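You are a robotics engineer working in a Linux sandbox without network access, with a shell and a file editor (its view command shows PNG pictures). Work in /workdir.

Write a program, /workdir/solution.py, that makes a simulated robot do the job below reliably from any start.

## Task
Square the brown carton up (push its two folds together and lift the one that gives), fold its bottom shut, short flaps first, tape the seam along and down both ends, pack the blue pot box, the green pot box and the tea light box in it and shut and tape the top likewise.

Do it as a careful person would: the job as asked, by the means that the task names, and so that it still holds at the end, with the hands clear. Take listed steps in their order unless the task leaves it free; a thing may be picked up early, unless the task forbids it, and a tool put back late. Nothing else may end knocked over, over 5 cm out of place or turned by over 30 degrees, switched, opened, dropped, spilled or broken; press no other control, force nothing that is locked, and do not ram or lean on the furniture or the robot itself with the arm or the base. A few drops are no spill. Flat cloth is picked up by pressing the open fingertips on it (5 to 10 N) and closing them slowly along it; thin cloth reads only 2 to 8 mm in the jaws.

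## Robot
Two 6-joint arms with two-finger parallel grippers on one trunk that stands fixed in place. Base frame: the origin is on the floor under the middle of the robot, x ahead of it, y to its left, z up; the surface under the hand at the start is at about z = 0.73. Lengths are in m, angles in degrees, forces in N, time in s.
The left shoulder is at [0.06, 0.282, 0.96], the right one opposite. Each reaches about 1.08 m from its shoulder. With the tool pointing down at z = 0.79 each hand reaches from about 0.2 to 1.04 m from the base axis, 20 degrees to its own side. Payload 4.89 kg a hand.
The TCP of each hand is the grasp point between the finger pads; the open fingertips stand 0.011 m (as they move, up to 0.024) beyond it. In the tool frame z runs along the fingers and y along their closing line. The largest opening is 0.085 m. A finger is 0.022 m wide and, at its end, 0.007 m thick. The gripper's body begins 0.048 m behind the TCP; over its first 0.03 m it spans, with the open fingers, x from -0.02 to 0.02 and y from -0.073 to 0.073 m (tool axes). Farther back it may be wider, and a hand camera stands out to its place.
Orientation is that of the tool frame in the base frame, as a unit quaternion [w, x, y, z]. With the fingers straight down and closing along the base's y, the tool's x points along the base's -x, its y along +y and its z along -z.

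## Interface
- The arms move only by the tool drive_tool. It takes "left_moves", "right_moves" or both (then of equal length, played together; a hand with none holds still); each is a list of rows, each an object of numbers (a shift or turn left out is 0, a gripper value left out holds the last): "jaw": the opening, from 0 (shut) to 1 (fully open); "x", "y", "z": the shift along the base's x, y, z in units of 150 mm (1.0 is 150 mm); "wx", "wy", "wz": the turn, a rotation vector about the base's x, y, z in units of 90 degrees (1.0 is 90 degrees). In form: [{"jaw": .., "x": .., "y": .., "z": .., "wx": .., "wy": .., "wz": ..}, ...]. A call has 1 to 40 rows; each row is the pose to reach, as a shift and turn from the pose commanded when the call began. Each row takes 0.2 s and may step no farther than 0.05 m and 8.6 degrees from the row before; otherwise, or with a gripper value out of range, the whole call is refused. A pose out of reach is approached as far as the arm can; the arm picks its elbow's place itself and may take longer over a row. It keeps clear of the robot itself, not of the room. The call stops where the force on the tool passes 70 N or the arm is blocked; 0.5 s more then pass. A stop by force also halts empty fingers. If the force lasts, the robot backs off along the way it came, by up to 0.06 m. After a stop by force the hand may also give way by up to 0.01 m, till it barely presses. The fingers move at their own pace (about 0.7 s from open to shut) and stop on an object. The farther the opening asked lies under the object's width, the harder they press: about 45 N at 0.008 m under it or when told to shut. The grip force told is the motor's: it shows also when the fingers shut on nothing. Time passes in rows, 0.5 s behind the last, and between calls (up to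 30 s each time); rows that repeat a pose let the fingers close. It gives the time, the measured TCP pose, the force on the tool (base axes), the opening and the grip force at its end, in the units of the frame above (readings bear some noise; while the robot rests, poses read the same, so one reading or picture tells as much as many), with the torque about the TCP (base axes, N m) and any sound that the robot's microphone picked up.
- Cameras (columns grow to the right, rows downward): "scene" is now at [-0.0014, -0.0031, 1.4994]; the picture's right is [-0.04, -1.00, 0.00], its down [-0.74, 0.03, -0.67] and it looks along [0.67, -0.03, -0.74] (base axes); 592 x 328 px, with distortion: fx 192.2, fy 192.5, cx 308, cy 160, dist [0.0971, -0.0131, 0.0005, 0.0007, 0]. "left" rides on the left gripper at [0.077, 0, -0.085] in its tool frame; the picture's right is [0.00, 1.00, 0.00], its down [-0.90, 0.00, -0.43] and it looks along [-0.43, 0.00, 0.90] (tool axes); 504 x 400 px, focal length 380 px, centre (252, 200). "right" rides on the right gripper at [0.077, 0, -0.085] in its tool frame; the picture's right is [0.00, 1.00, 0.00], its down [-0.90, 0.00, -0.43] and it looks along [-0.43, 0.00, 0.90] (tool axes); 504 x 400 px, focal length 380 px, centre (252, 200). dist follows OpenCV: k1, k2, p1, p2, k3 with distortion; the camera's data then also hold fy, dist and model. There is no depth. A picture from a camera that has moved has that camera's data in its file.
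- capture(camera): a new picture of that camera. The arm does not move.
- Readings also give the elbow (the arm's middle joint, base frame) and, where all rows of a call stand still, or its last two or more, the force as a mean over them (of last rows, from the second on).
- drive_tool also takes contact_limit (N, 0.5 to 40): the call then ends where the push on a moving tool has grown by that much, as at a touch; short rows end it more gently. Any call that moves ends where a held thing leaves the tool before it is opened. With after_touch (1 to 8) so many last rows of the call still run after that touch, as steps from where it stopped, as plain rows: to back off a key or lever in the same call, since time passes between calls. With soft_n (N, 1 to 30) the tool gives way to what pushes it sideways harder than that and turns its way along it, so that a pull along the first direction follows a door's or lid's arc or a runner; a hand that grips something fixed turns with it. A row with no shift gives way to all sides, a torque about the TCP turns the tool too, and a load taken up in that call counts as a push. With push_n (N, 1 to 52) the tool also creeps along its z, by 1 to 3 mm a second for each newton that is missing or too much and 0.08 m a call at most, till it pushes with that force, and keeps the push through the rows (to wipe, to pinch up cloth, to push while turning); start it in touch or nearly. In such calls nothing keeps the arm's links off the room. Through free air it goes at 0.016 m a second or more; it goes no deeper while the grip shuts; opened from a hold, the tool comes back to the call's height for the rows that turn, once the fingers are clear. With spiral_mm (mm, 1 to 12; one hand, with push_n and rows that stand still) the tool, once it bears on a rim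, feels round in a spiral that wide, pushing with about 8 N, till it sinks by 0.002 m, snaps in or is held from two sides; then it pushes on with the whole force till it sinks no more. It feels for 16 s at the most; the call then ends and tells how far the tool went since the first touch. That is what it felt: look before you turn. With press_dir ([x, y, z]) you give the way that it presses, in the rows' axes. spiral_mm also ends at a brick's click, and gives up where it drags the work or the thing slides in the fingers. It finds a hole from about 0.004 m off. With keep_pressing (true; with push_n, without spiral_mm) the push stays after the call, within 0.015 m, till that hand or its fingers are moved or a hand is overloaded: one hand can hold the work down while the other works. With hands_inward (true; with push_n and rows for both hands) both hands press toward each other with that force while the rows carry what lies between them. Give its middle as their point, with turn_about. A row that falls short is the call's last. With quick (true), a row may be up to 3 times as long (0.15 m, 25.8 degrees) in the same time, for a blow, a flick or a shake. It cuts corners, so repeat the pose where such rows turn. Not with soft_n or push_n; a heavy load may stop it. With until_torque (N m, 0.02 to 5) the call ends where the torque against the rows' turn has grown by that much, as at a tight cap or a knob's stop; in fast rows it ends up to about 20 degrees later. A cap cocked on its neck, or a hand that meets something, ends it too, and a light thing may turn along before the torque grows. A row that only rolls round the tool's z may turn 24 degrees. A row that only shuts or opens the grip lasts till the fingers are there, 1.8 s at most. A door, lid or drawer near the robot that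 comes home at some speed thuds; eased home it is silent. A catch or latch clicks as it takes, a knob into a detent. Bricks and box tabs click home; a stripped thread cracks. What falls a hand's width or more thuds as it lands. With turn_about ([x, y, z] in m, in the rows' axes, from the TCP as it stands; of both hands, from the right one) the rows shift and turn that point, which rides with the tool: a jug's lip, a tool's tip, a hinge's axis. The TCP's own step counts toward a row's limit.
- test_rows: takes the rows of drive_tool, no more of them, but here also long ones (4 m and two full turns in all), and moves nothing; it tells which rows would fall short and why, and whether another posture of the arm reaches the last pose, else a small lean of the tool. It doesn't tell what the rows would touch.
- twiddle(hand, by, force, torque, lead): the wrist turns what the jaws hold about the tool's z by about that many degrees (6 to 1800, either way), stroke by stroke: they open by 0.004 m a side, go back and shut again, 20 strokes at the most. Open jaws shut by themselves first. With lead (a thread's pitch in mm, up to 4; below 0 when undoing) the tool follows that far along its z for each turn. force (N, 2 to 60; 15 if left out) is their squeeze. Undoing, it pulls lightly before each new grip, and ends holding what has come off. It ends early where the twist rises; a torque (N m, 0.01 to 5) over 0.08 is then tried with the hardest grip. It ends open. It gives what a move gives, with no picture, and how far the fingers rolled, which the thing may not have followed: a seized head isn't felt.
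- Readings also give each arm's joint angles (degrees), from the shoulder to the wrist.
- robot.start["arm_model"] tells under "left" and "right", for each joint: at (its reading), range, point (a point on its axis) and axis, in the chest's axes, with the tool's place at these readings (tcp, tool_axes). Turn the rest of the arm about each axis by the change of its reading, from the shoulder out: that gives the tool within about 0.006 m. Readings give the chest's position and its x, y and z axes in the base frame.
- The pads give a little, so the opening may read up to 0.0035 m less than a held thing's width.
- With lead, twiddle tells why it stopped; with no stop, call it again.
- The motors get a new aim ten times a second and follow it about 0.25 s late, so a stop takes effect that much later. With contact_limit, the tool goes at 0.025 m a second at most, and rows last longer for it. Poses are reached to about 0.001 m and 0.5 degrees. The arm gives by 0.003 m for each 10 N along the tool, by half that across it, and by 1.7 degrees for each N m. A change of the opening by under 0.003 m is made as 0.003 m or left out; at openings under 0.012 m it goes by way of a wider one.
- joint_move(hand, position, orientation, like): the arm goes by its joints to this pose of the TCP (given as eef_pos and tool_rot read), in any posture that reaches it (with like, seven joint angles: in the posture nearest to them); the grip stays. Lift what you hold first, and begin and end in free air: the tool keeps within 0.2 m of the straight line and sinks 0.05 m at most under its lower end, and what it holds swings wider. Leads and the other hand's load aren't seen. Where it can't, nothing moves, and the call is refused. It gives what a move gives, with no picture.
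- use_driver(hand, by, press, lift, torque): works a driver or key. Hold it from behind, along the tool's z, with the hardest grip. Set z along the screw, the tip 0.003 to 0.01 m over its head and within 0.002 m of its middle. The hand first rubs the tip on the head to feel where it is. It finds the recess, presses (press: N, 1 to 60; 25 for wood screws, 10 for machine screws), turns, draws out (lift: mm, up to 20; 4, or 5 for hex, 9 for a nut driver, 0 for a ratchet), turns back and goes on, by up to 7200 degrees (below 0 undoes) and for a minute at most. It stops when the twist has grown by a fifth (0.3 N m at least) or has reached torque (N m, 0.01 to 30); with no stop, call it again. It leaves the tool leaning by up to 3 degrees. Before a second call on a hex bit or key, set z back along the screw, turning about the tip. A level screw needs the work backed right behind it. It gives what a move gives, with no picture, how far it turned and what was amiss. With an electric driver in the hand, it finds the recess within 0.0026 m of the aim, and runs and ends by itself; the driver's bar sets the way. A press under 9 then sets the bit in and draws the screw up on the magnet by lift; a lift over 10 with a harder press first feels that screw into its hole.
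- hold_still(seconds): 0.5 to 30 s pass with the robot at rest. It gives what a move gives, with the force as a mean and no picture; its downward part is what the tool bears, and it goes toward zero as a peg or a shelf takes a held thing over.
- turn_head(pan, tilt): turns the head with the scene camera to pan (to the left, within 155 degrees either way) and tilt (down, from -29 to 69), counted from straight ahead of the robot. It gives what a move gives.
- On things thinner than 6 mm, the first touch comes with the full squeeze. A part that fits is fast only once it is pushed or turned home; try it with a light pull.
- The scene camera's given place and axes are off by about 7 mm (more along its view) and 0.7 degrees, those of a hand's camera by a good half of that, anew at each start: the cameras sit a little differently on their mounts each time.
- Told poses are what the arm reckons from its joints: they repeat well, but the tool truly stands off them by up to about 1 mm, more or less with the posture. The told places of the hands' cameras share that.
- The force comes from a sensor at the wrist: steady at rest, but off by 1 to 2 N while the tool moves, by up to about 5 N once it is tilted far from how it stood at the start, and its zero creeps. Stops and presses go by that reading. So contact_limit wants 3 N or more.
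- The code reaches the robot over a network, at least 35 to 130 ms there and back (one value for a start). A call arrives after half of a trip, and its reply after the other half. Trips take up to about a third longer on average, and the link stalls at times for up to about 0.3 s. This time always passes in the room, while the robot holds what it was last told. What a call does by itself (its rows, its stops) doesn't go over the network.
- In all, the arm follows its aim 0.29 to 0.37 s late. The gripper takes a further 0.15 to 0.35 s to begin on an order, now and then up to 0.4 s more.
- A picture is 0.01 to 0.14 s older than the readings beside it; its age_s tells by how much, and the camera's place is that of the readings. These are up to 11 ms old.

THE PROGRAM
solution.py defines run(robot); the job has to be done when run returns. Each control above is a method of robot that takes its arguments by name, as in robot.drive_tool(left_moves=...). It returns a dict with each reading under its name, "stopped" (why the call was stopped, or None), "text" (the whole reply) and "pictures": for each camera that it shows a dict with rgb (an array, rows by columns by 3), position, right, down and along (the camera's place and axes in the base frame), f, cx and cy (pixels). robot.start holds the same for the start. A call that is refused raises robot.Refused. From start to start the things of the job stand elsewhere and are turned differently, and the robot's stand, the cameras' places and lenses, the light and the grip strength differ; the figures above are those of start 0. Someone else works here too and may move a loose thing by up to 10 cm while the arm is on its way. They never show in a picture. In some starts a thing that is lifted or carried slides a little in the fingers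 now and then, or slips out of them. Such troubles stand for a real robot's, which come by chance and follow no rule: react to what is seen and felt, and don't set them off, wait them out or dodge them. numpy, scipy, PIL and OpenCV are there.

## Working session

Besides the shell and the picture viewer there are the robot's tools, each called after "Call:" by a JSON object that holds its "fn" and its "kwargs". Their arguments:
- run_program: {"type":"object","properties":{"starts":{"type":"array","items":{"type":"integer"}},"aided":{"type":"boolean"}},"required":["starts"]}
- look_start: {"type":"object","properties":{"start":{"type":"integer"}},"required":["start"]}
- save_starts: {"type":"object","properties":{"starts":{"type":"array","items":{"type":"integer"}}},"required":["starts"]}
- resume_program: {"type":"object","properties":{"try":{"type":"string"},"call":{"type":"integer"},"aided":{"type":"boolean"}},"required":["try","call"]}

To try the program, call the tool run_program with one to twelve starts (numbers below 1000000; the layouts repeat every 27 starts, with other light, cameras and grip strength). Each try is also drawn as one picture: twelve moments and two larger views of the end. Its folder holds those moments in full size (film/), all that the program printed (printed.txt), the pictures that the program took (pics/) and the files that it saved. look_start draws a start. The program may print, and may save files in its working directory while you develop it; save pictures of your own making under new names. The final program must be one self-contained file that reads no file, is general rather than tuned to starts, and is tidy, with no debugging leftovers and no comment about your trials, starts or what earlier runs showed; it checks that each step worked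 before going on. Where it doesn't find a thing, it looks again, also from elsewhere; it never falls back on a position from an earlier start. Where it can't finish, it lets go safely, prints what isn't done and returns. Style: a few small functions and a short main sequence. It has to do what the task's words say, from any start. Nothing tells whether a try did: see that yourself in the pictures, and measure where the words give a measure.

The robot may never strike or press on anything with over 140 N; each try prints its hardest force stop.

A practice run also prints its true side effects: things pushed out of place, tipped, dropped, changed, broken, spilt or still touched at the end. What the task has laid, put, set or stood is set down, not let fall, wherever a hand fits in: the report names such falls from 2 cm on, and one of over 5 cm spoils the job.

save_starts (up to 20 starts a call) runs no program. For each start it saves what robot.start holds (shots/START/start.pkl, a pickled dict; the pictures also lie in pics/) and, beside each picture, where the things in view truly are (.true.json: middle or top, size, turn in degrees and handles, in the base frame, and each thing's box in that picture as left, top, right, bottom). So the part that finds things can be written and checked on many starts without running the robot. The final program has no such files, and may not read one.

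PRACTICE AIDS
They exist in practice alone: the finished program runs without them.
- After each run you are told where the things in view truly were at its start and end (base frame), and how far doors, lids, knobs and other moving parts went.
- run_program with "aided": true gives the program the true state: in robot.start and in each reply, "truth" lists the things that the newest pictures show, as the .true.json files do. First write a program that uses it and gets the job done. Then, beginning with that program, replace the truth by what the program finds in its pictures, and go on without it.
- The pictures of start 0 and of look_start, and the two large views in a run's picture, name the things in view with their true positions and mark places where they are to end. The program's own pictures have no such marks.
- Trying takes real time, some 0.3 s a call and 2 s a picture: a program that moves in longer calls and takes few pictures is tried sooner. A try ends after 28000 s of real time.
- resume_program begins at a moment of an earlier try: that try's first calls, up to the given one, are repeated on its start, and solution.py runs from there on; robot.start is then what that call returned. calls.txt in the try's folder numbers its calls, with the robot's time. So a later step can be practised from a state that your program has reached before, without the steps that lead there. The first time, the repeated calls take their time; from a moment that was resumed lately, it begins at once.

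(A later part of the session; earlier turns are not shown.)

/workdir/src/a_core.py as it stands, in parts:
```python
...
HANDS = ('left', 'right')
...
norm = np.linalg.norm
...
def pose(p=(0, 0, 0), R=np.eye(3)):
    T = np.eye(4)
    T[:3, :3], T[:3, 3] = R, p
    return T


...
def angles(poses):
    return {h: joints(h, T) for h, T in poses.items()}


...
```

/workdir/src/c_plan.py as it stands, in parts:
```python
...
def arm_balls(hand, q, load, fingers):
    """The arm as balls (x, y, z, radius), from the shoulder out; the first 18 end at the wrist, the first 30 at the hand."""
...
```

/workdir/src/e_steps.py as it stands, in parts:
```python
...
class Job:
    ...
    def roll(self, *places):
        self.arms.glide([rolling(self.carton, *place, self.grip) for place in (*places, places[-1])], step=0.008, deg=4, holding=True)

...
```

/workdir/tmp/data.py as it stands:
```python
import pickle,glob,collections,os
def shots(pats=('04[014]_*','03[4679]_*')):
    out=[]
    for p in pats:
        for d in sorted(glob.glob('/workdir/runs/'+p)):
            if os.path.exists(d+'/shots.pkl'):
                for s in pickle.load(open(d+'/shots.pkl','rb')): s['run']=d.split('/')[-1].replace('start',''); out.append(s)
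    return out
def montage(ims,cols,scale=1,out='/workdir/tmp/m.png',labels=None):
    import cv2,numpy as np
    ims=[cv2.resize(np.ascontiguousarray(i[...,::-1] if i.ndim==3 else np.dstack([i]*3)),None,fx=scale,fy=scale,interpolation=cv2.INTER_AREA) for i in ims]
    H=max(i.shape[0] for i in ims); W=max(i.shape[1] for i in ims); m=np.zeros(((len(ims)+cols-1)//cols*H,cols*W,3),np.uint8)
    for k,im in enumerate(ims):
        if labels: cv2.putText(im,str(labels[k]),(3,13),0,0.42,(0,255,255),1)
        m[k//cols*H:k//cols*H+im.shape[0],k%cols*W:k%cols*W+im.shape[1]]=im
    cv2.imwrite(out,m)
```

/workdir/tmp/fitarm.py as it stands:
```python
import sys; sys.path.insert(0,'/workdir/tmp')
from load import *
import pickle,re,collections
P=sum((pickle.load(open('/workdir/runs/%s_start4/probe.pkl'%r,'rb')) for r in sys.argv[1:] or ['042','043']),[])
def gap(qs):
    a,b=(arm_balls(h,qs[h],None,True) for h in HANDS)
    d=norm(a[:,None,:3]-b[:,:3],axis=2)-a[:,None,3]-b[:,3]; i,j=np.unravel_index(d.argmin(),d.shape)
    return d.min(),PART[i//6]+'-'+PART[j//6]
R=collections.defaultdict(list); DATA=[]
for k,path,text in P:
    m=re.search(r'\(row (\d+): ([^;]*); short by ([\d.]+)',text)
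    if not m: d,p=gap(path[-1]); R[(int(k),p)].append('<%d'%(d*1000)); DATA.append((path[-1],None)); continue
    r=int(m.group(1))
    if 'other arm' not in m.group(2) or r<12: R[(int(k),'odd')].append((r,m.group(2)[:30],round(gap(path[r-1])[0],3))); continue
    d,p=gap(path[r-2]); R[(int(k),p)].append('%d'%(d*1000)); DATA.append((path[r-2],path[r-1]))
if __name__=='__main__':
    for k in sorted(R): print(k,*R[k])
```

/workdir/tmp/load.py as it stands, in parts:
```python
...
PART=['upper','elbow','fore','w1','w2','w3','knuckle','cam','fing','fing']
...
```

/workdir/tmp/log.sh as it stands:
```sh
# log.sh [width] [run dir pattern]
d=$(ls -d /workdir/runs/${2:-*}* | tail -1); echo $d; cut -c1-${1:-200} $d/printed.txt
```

View /workdir/tmp/m.png

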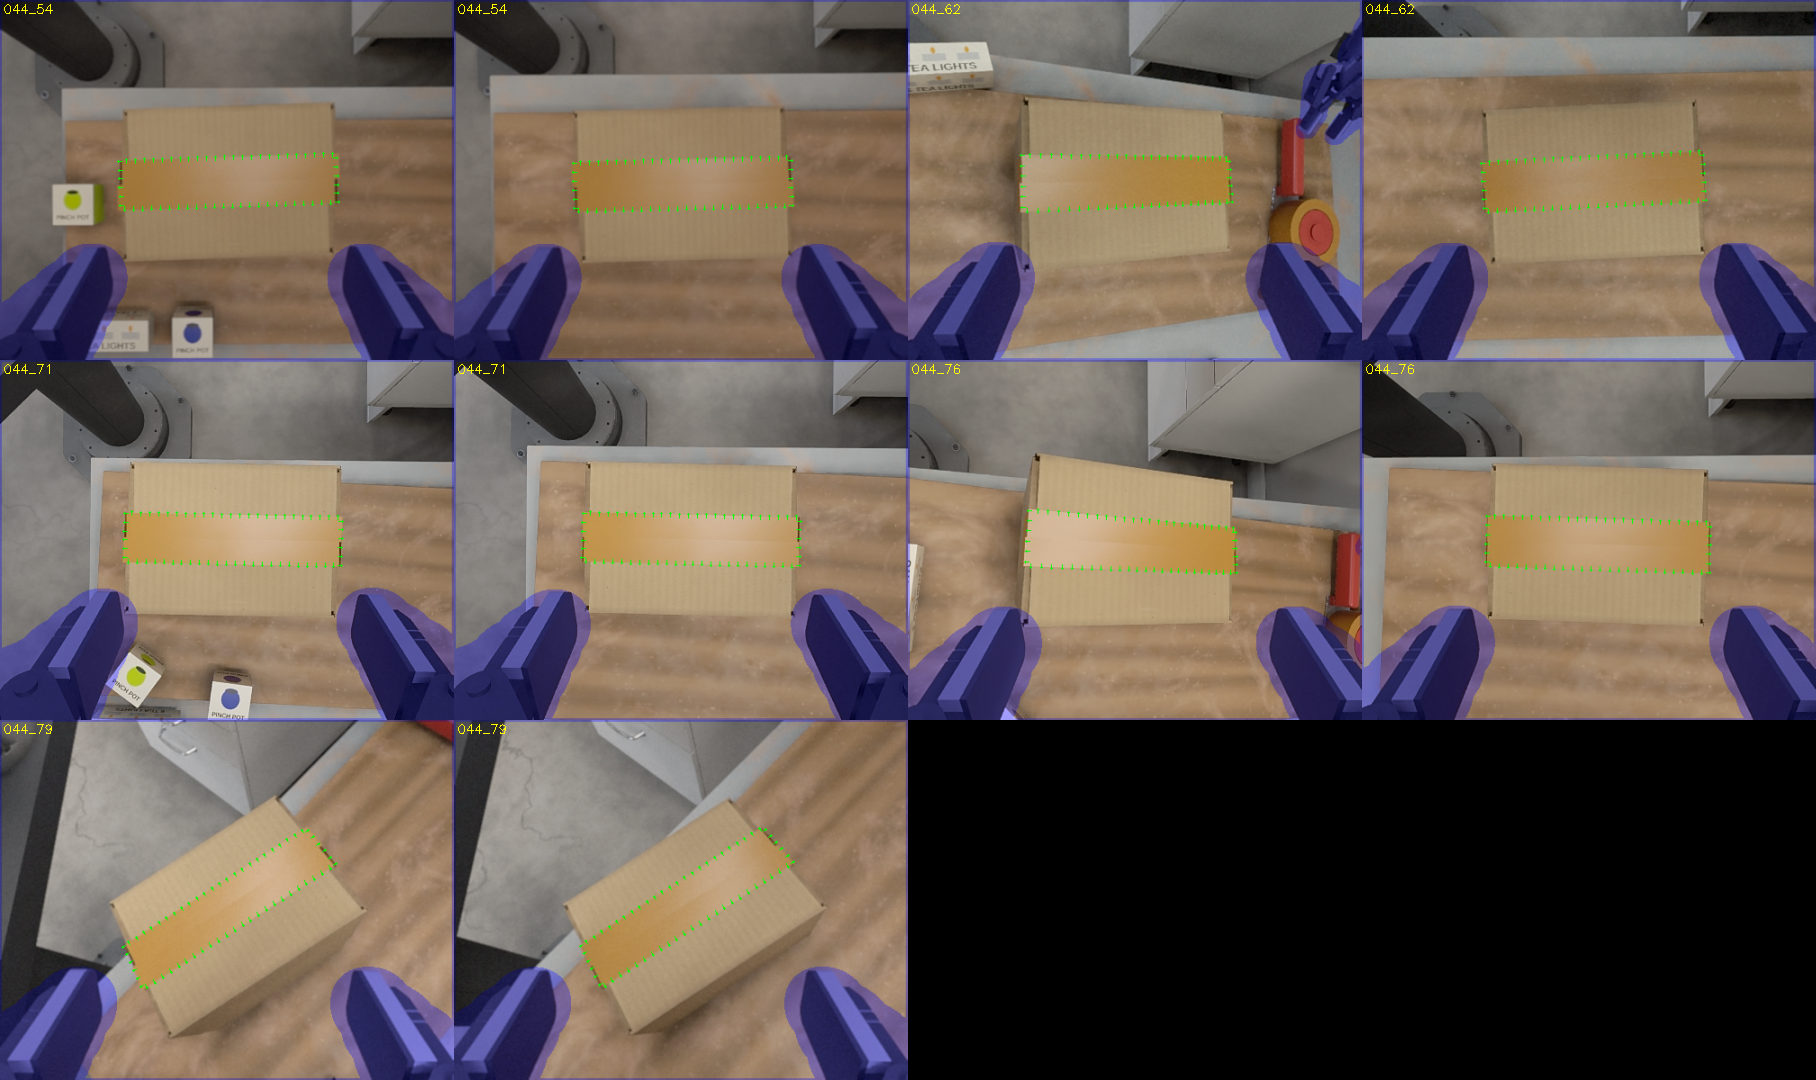

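```bash
cd /workdir; export OMP_NUM_THREADS=1 OPENBLAS_NUM_THREADS=1; python3 tmp/evalheld.py box | cut -c1-170
```

```text
044_54 17 blue pot box sup 0.60 vals [ 1.3 -3.1  1. ] err [-1.8 -0.1  2.2] nominal err [ 0.  -0.1 -0.9] 0
044_54 36 green pot box sup 0.63 vals [ 0.8 -2.7  1.9] err [-1.5  0.1  1.9] nominal err [ 0.1  0.1 -0.8] 1
044_54 56 tea light box sup 0.57 vals [ 0.5 -4.1 -0.5] err [0.1 0.1 3.3] nominal err [ 0.4  0.1 -0.8] 0
044_54 255 blue pot box sup 0.55 vals [-0.  -1.8  2.1] err [-1.  -0.8  1.6] nominal err [-0.1 -0.8 -0.2] 0
044_54 275 green pot box sup 0.54 vals [-0.3 -1.7  1.3] err [-0.1 -0.   0.9] nominal err [ 0.2 -0.  -0.8] 0
044_54 294 tea light box sup 0.53 vals [ 0.7 -3.7 -0.8] err [ 0.6 -0.9  2.3] nominal err [ 1.  -0.9 -1.2] 0
044_62 191 blue pot box sup 0.63 vals [ 0.6 -0.7 -0.2] err [-0.5  0.2  1.5] nominal err [0.  0.2 0.8] 0
044_62 211 green pot box sup 0.51 vals [ 0.2 -2.1 -0. ] err [-0.3 -0.8  1.6] nominal err [-0.2 -0.8 -0.5] 0
044_62 229 tea light box sup 0.49 vals [-1.1 -1.7  0.9] err [0.8 1.6 1.9] nominal err [0.1 1.6 0. ] 15
044_64 17 green pot box sup 0.46 vals [-0.  -1.4  1.1] err [-1.2 -0.2  0.7] nominal err [-0.7 -0.2 -0.7] 0
044_71 16 tea light box sup 0.64 vals [ 0.3 -1.4  0.3] err [-0.6 -0.5  1.5] nominal err [-0.2 -0.5  0.1] 1
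044_71 208 blue pot box sup 0.61 vals [ 1.9 -2.1  0.7] err [-1.7  0.1  2.2] nominal err [0.5 0.1 0.1] 1
044_71 226 green pot box sup 0.61 vals [ 0.3 -2.2  1.8] err [-1.6  0.   1.9] nominal err [-0.5  0.  -0.3] 0
044_71 245 tea light box sup 0.48 vals [-0.8 -2.4  3.6] err [ 0.2 -0.3  3.4] nominal err [ 0.9 -0.3  0.3] 0
044_76 16 tea light box sup 0.53 vals [ 1.5 -4.8 -1.2] err [-0.4  1.   4.3] nominal err [ 0.5  1.  -0.2] 0
044_76 204 blue pot box sup 0.64 vals [ 1.7 -1.7  0.6] err [-1.2  0.2  1.4] nominal err [ 0.8  0.2 -0.2] 1
044_76 224 green pot box sup 0.61 vals [ 1.5 -1.6  0.8] err [-1.4  0.   0.9] nominal err [ 0.5  0.  -0.7] 0
044_76 243 tea light box sup 0.63 vals [-2.9 -2.6 -0.6] err [ 3.  -0.3  2.2] nominal err [-0.2 -0.3 -0.2] 0
044_79 16 tea light box sup 0.55 vals [-0.  -2.   0.5] err [-0.9 -0.1  2.5] nominal err [-0.7 -0.1  0.4] 0
044_79 209 blue pot box sup 0.63 vals [ 0.7 -1.7  1.7] err [-0.6 -0.2  1.5] nominal err [ 0.8 -0.2 -0.2] 0
044_79 227 green pot box sup 0.57 vals [-0.4 -6.8  1.4] err [-0.   0.3 -0.4] nominal err [ 0.3  0.3 -7.2] 0
044_79 244 tea light box sup 0.57 vals [-4.7 -3.5 -1.8] err [ 5.1 -0.   3.5] nominal err [-0.4 -0.   0.6] 0
044_80 17 green pot box sup 0.60 vals [0.9 0.5 1.2] err [-1.5 -0.1 -1.3] nominal err [-0.1 -0.1 -0.8] 0
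041_28 17 blue pot box sup 0.52 vals [ 1.  -2.1  0.9] err [-1.  -0.4  1.8] nominal err [ 0.4 -0.4 -0.3] 0
041_28 36 green pot box sup 0.52 vals [ 0.4 -3.   1. ] err [-1.7  0.2  2.5] nominal err [-0.8  0.2 -0.5] 1
041_28 55 tea light box sup 0.54 vals [-0.5 -3.3  0.3] err [0.  0.2 3.4] nominal err [-0.4  0.2  0. ] 1
```

View /workdir/tmp/m.png

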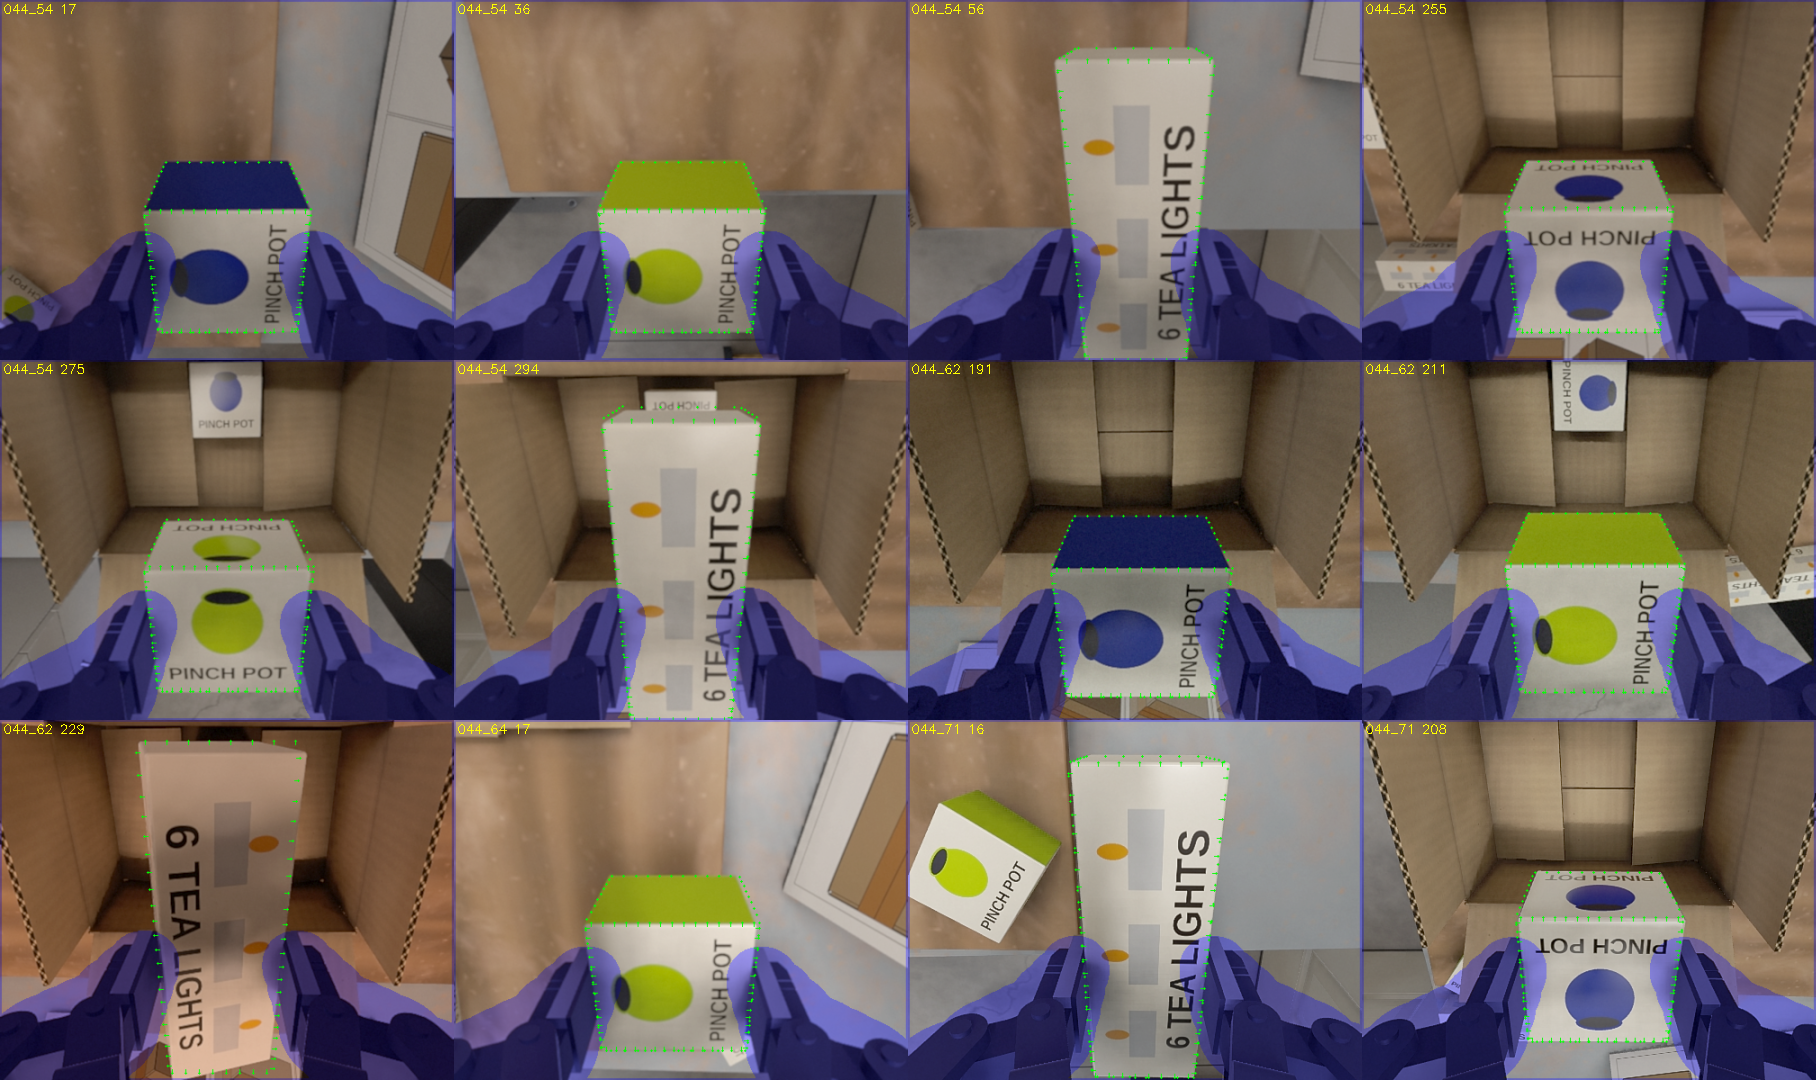

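```bash
cd /workdir; for s in 55 80 56; do bash tmp/log.sh 230 044_start$s | grep -v "^  File\|^    " | tail -12; done; ls runs/044_start55 runs/044_start55/pics | head -30
```

```text
 10 make_room>set_aside>pick>approach>find left  bbf=0.0 btf=0.0 bw=178.0 fbf=0.0 ftf=0.0 lbf=0.0 ltf=0.0 lw=2.0 rbf=-0.0 rtf=-0.0 rw=2.0
  find blue pot box off [0.0 0.0 0.0 mm 0.0 deg]
 11 t22 make_room>set_aside>pick x3 L p[0.371 0.185 0.822] F[0.  0.1 0. ] w0.0765 g0  
 12 t25 make_room>set_aside>pick x3 L p[0.371 0.186 0.788] F[ 0.1 -0.2  0. ] w0.0765 g0  
 13 t27 make_room>set_aside>pick>wait x6 L p[0.371 0.186 0.788] F[0.3 0.  0.1] w0.0531 g13  
 14 t28 make_room>set_aside>pick x6 L p[0.37  0.186 0.848] F[-0.3  0.2 -0.6] w0.0504 g0 STOP stopped in row 5 (left hand): the held thing left the tool; the commanded pose is now the measured one 
Traceback (most recent call last):
<run_path>.Slipped: it slipped out of the fingers

 15  scene  bbf=0.0 btf=0.0 bw=178.0 fbf=0.0 ftf=0.0 lbf=0.0 ltf=0.0 lw=2.0 rbf=-0.0 rtf=-0.0 rw=2.0
 16  left  bbf=0.0 btf=0.0 bw=178.0 fbf=0.0 ftf=0.0 lbf=0.0 ltf=0.0 lw=2.0 rbf=-0.0 rtf=-0.0 rw=2.0
 17  right  bbf=0.0 bw=178.0 fbf=0.0 lbf=0.0 ltf=0.0 lw=2.0 rbf=-0.0 rw=2.0
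 93 t176 take_gun>approach>travel x11 L p[0.825 0.336 0.839] F[0.4 0.5 1.7] w0.0513 g0  
 94 take_gun>approach>find left  bbf=90.7 btf=2.2 bw=92.8 fbf=90.6 lbf=98.6 ltf=0.0 lw=87.2
  find tape gun off [0.0 0.0 0.0 mm -0.0 deg]
 95 t181 take_gun x6 L p[0.864 0.288 0.774] F[-0.6  0.1  1.1] w0.0513 g0  
 96 t183 take_gun>wait x6 L p[0.865 0.289 0.774] F[ 0.6 -0.3  1. ] w0.0219 g40  
 97 t186 take_gun x7 L p[0.865 0.288 0.863] F[-0.1 -0.4  0.4] w0.0000 g30 STOP stopped in row 7 (left hand): the held thing left the tool; the commanded pose is now the measured one 
Traceback (most recent call last):
<run_path>.Slipped: it slipped out of the fingers

 98  scene  bbf=89.4 btf=2.0 bw=92.8 fbf=89.0 ftf=-0.0 lbf=98.6 ltf=0.0 lw=87.2 rbf=102.7 rw=87.2
 99  left  bbf=89.3 btf=2.0 bw=92.8 fbf=89.0 ftf=-0.0 lbf=98.6 ltf=0.0 lw=87.2 rbf=102.7 rw=87.2
100  right  bbf=89.3 fbf=89.0 ftf=-0.0 lbf=98.6 lw=87.2 rbf=102.7 rtf=-0.0 rw=87.2
 78 t156 take_gun>wait x6 L p[0.836 0.265 0.773] F[ 0.7  1.9 -0.2] w0.0220 g36  
 79 t159 take_gun x7 L p[0.836 0.266 0.864] F[ 0.3  1.4 -4.4] w0.0220 g36  
 80 t165 run_tape>travel x21 L p[0.591 0.151 1.095] F[ 0.2  0.9 -5.5] w0.0220 g36  
 81 t169 run_tape>travel x18 L p[ 0.372 -0.171  1.078] F[ 0.3  1.7 -4.9] w0.0220 g36 left hand out of reach, approached as far as the arm can: row 18 (row 18: the arm would meet the other arm; short by 0.014 m and 1.0 degrees) 
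 82 t170 run_tape>travel x1 L p[ 0.372 -0.171  1.078] F[ 0.2  2.  -5. ] w0.0220 g36 left hand out of reach, approached as far as the arm can: row 1 (row 1: the arm would meet the other arm; short by 0.013 m and 1.0 degrees) 
 83 t171 run_tape>travel x1 L p[ 0.372 -0.171  1.078] F[ 0.1  2.2 -4.6] w0.0220 g36 left hand out of reach, approached as far as the arm can: row 1 (row 1: the arm would meet the other arm; short by 0.013 m and 1.0 degrees) 
Traceback (most recent call last):
<run_path>.Trouble: a pose is out of reach

 84  scene  bbf=91.1 btf=0.8 bw=90.9 fbf=91.5 lbf=110.4 ltf=0.0 lw=89.1 rbf=103.9
 85  left  bbf=91.1 btf=0.8 bw=90.9 fbf=91.5 lbf=110.4 ltf=0.0 lw=89.1 rbf=103.9
 86  right  bbf=91.1 bw=90.9 fbf=91.5 lbf=110.4 lw=89.1 rbf=103.9
runs/044_start55:
calls.txt
film
film.png
pics
printed.txt
shots.pkl
solution.py
states.pkl

runs/044_start55/pics:
000_left.json
000_left.png
000_right.json
000_right.png
000_scene.json
000_scene.png
003_left.json
003_left.png
004_right.json
004_right.png
005_scene.json
005_scene.png
007_left.json
007_left.png
011_left.json
011_left.png
018_scene.json
018_scene.png
019_left.json
```

```bash
cd /workdir; export OMP_NUM_THREADS=1 OPENBLAS_NUM_THREADS=1; cat > tmp/t1.py <<'EOF'
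import sys; sys.path.insert(0,'/workdir/tmp')
from load import *
from data import shots
for run in ('044_start56','041_start29'):
    S=shots([run]); r=S[-1]['reading']
    T={h:pose(r[h+'_eef_pos'],Rotation.from_quat(np.roll(r[h+'_tool_rot'],-1)).as_matrix()) for h in HANDS}
    print(run,{h:np.round(r[h+'_joint angles'],0) for h in HANDS}); q=angles(T); print(q)
    a,b=[arm_balls(h,q[h],None,False) for h in HANDS]; d=norm(a[:,None,:3]-b[:,:3],axis=2)-a[:,None,3]-b[:,3]
    for i in range(8): print(PART[i].ljust(8),[round(float(d[6*i:6*i+6,6*j:6*j+6].min()),3) for j in range(8)])
EOF
python3 tmp/t1.py; grep -n "meet" runs/*/printed.txt | cut -c1-260 | head -12; cat tmp/fitarm2.py | head -40
```

```text
044_start56 {'left': array([ 59.,  15.,   0., 106., 164., 115.,  -4.]), 'right': array([ 16.,  31.,   0.,  89., 113.,  50.,  78.])}
{'left': array([ 59.459,  14.776, 106.092, 163.977, 114.961,  -3.721]), 'right': array([ 16.369,  31.122,  89.311, 113.387,  50.083,  78.478])}
upper    [0.406, 0.372, 0.559, 0.626, 0.61, 0.649, 0.629, 0.608]
elbow    [0.391, 0.356, 0.542, 0.568, 0.557, 0.595, 0.596, 0.546]
fore     [0.178, 0.155, 0.272, 0.227, 0.211, 0.275, 0.268, 0.246]
w1       [0.108, 0.114, 0.27, 0.232, 0.217, 0.275, 0.269, 0.244]
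w2       [0.033, 0.016, 0.183, 0.285, 0.263, 0.377, 0.375, 0.371]
w3       [0.032, 0.016, 0.134, 0.177, 0.153, 0.271, 0.275, 0.283]
knuckle  [0.1, 0.135, 0.145, 0.139, 0.116, 0.23, 0.238, 0.245]
cam      [0.102, 0.111, 0.144, 0.177, 0.153, 0.271, 0.26, 0.275]
041_start29 {'left': array([ 53.,  15.,   0., 103., 158., 109.,   2.]), 'right': array([ 15.,  35.,   0.,  83., 109.,  50.,  76.])}
{'left': array([ 53.265,  14.694, 102.915, 158.177, 109.037,   1.95 ]), 'right': array([ 14.95 ,  34.845,  82.559, 109.158,  50.547,  76.323])}
upper    [0.405, 0.371, 0.556, 0.641, 0.624, 0.67, 0.651, 0.629]
elbow    [0.387, 0.353, 0.537, 0.594, 0.581, 0.623, 0.623, 0.574]
fore     [0.188, 0.157, 0.282, 0.236, 0.221, 0.283, 0.279, 0.249]
w1       [0.105, 0.091, 0.256, 0.244, 0.23, 0.286, 0.283, 0.249]
w2       [0.037, 0.005, 0.173, 0.269, 0.247, 0.361, 0.369, 0.358]
w3       [0.037, 0.004, 0.127, 0.161, 0.137, 0.254, 0.261, 0.263]
knuckle  [0.116, 0.123, 0.13, 0.129, 0.107, 0.215, 0.222, 0.223]
cam      [0.119, 0.108, 0.139, 0.162, 0.138, 0.254, 0.255, 0.264]
runs/038_start4/printed.txt:1:left [0.178 0.563 0.848] [-55.346 -26.259 162.253 136.07  119.047  59.355] left hand would fall short: row 38, 39, 40 (row 38: the arm would meet the robot's body; short by 0.009 m and 2.0 degrees; no clear posture reaches the las
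runs/038_start4/printed.txt:8:right [ 0.23  -0.477  0.912] [-56.899 -45.189 148.968  94.786  95.183 136.369] right hand would fall short: row 37, 38, 39, 40 (row 37: the arm would meet the robot's body; short by 0.004 m and 187.0 degrees; another posture of th
runs/038_start4/printed.txt:12:right [ 0.145 -0.394  1.087] [-85.869 -63.977 123.729  42.138 101.088 165.162] right hand would fall short: row 26 (row 26: the arm would meet the robot's body; short by 0.006 m and 225.0 degrees; another posture of the arm reach
runs/041_start29/printed.txt:87: 78 t160 run_tape>travel x7 L p[ 0.423 -0.157  1.081] F[-1.3  0.2 -2. ] w0.0221 g38 left hand out of reach, approached as far as the arm can: row 6 (row 6: the arm would meet the other arm; short by 0.008 m and 3.0 degrees) 
runs/041_start29/printed.txt:88: 79 t160 run_tape>travel x2 L p[ 0.423 -0.157  1.081] F[-1.3  0.2 -2. ] w0.0221 g38 left hand out of reach, approached as far as the arm can: row 1 (row 1: the arm would meet the other arm; short by 0.013 m and 4.0 degrees) 
runs/041_start29/printed.txt:89: 80 t161 run_tape>travel x2 L p[ 0.423 -0.157  1.081] F[-1.1  0.3 -2.1] w0.0221 g38 left hand out of reach, approached as far as the arm can: row 1 (row 1: the arm would meet the other arm; short by 0.013 m and 4.0 degrees) 
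runs/042_start4/printed.txt:4:8 left hand would fall short: row 36, 37, 38, 39, 40 (row 36: the arm would meet the other arm; short by 0.005 m and 0.0 degrees; another posture of the arm reaches the last pose)
runs/042_start4/printed.txt:6:1 left hand would fall short: row 37, 38, 39, 40 (row 37: the arm would meet the other arm; short by 0.006 m and 0.0 degrees; another posture of the arm reaches the last pose)
runs/044_start56/printed.txt:91: 81 t169 run_tape>travel x18 L p[ 0.372 -0.171  1.078] F[ 0.3  1.7 -4.9] w0.0220 g36 left hand out of reach, approached as far as the arm can: row 18 (row 18: the arm would meet the other arm; short by 0.014 m and 1.0 degrees) 
runs/044_start56/printed.txt:92: 82 t170 run_tape>travel x1 L p[ 0.372 -0.171  1.078] F[ 0.2  2.  -5. ] w0.0220 g36 left hand out of reach, approached as far as the arm can: row 1 (row 1: the arm would meet the other arm; short by 0.013 m and 1.0 degrees) 
runs/044_start56/printed.txt:93: 83 t171 run_tape>travel x1 L p[ 0.372 -0.171  1.078] F[ 0.1  2.2 -4.6] w0.0220 g36 left hand out of reach, approached as far as the arm can: row 1 (row 1: the arm would meet the other arm; short by 0.013 m and 1.0 degrees) 
exec(open('/workdir/tmp/fitarm.py').read().replace("if __name__=='__main__'","if 0"))
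from scipy.optimize import least_squares
P0=dict(uo=.138,ur=.06,e0=.16,e1=0,er=.06,fo=0,fr=.045,fr2=.045,w1a=.02,w1r=.042,w2a=.25,w2r=.042,w3a=.267,w3r=.042,kr=.02,cr=.027,gr=.013)
def balls(h,q,p):
    T,(base,elbow,w1,w2,w3),side=arm_points(h,q)
    R=[(base-p['uo']*side,p['ur'],elbow-p['uo']*side,p['ur']),(elbow-p['e0']*side,p['er'],elbow+p['e1']*side,p['er']),(elbow+p['fo']*side,p['fr'],w1+p['fo']*side,p['fr2']),(w1+p['w1a']*side,p['w1r'],w2,p['w1r']),(w2+p['w2a']*(w2-w3),p['w2r'],w3,p['w2r'])]
    tool=[((0,0,-p['w3a']),(0,0,-.11),p['w3r']),((0,-.045,-.066),(0,.045,-.066),p['kr']),((0,0,-.09),(.07,0,-.09),p['cr'])]+[((0,s*.05,-.04),(0,s*.038,.008),p['gr']) for s in(-1,1)]
    e=np.array([(*a,r,*b,s) for a,r,b,s in R]+[(*apply(T,a),r,*apply(T,b),r) for a,b,r in tool]); t=np.linspace(0,1,N)[:,None,None]
    return (e[:,:4]*(1-t)+e[:,4:]*t).transpose(1,0,2).reshape(-1,4)
def g(qs,p):
    a,b=(balls(h,qs[h],p) for h in HANDS); d=norm(a[:,None,:3]-b[:,:3],axis=2)-a[:,None,3]-b[:,3]; d[5*N:,5*N:]=1
    i,j=np.unravel_index(d.argmin(),d.shape); return d.min(),PART[i//N]+'-'+PART[j//N]
D=[(a,b) for a,b in DATA if b is not None]
def res(x):
    p=dict(zip(P0,x)); return np.r_[[(g(a,p)[0]+g(b,p)[0])/2 for a,b in D],0.1*(x-x0)]
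x0=np.array(list(P0.values()),float)
for N in (6,14):
    r=res(x0); print(N,'before',r.std(),r.max())
s=least_squares(res,x0,loss='soft_l1',f_scale=0.003,max_nfev=12); p=dict(zip(P0,s.x)); print({k:round(float(v),3) for k,v in p.items()}); r=res(s.x)[:len(D)]; print(r.std(),np.percentile(r,[0,5,50,95,100]))
for (a,b),x in zip(D,r):
    if abs(x)>0.008: print(g(a,p)[1],round(x,3),end='; ')
```

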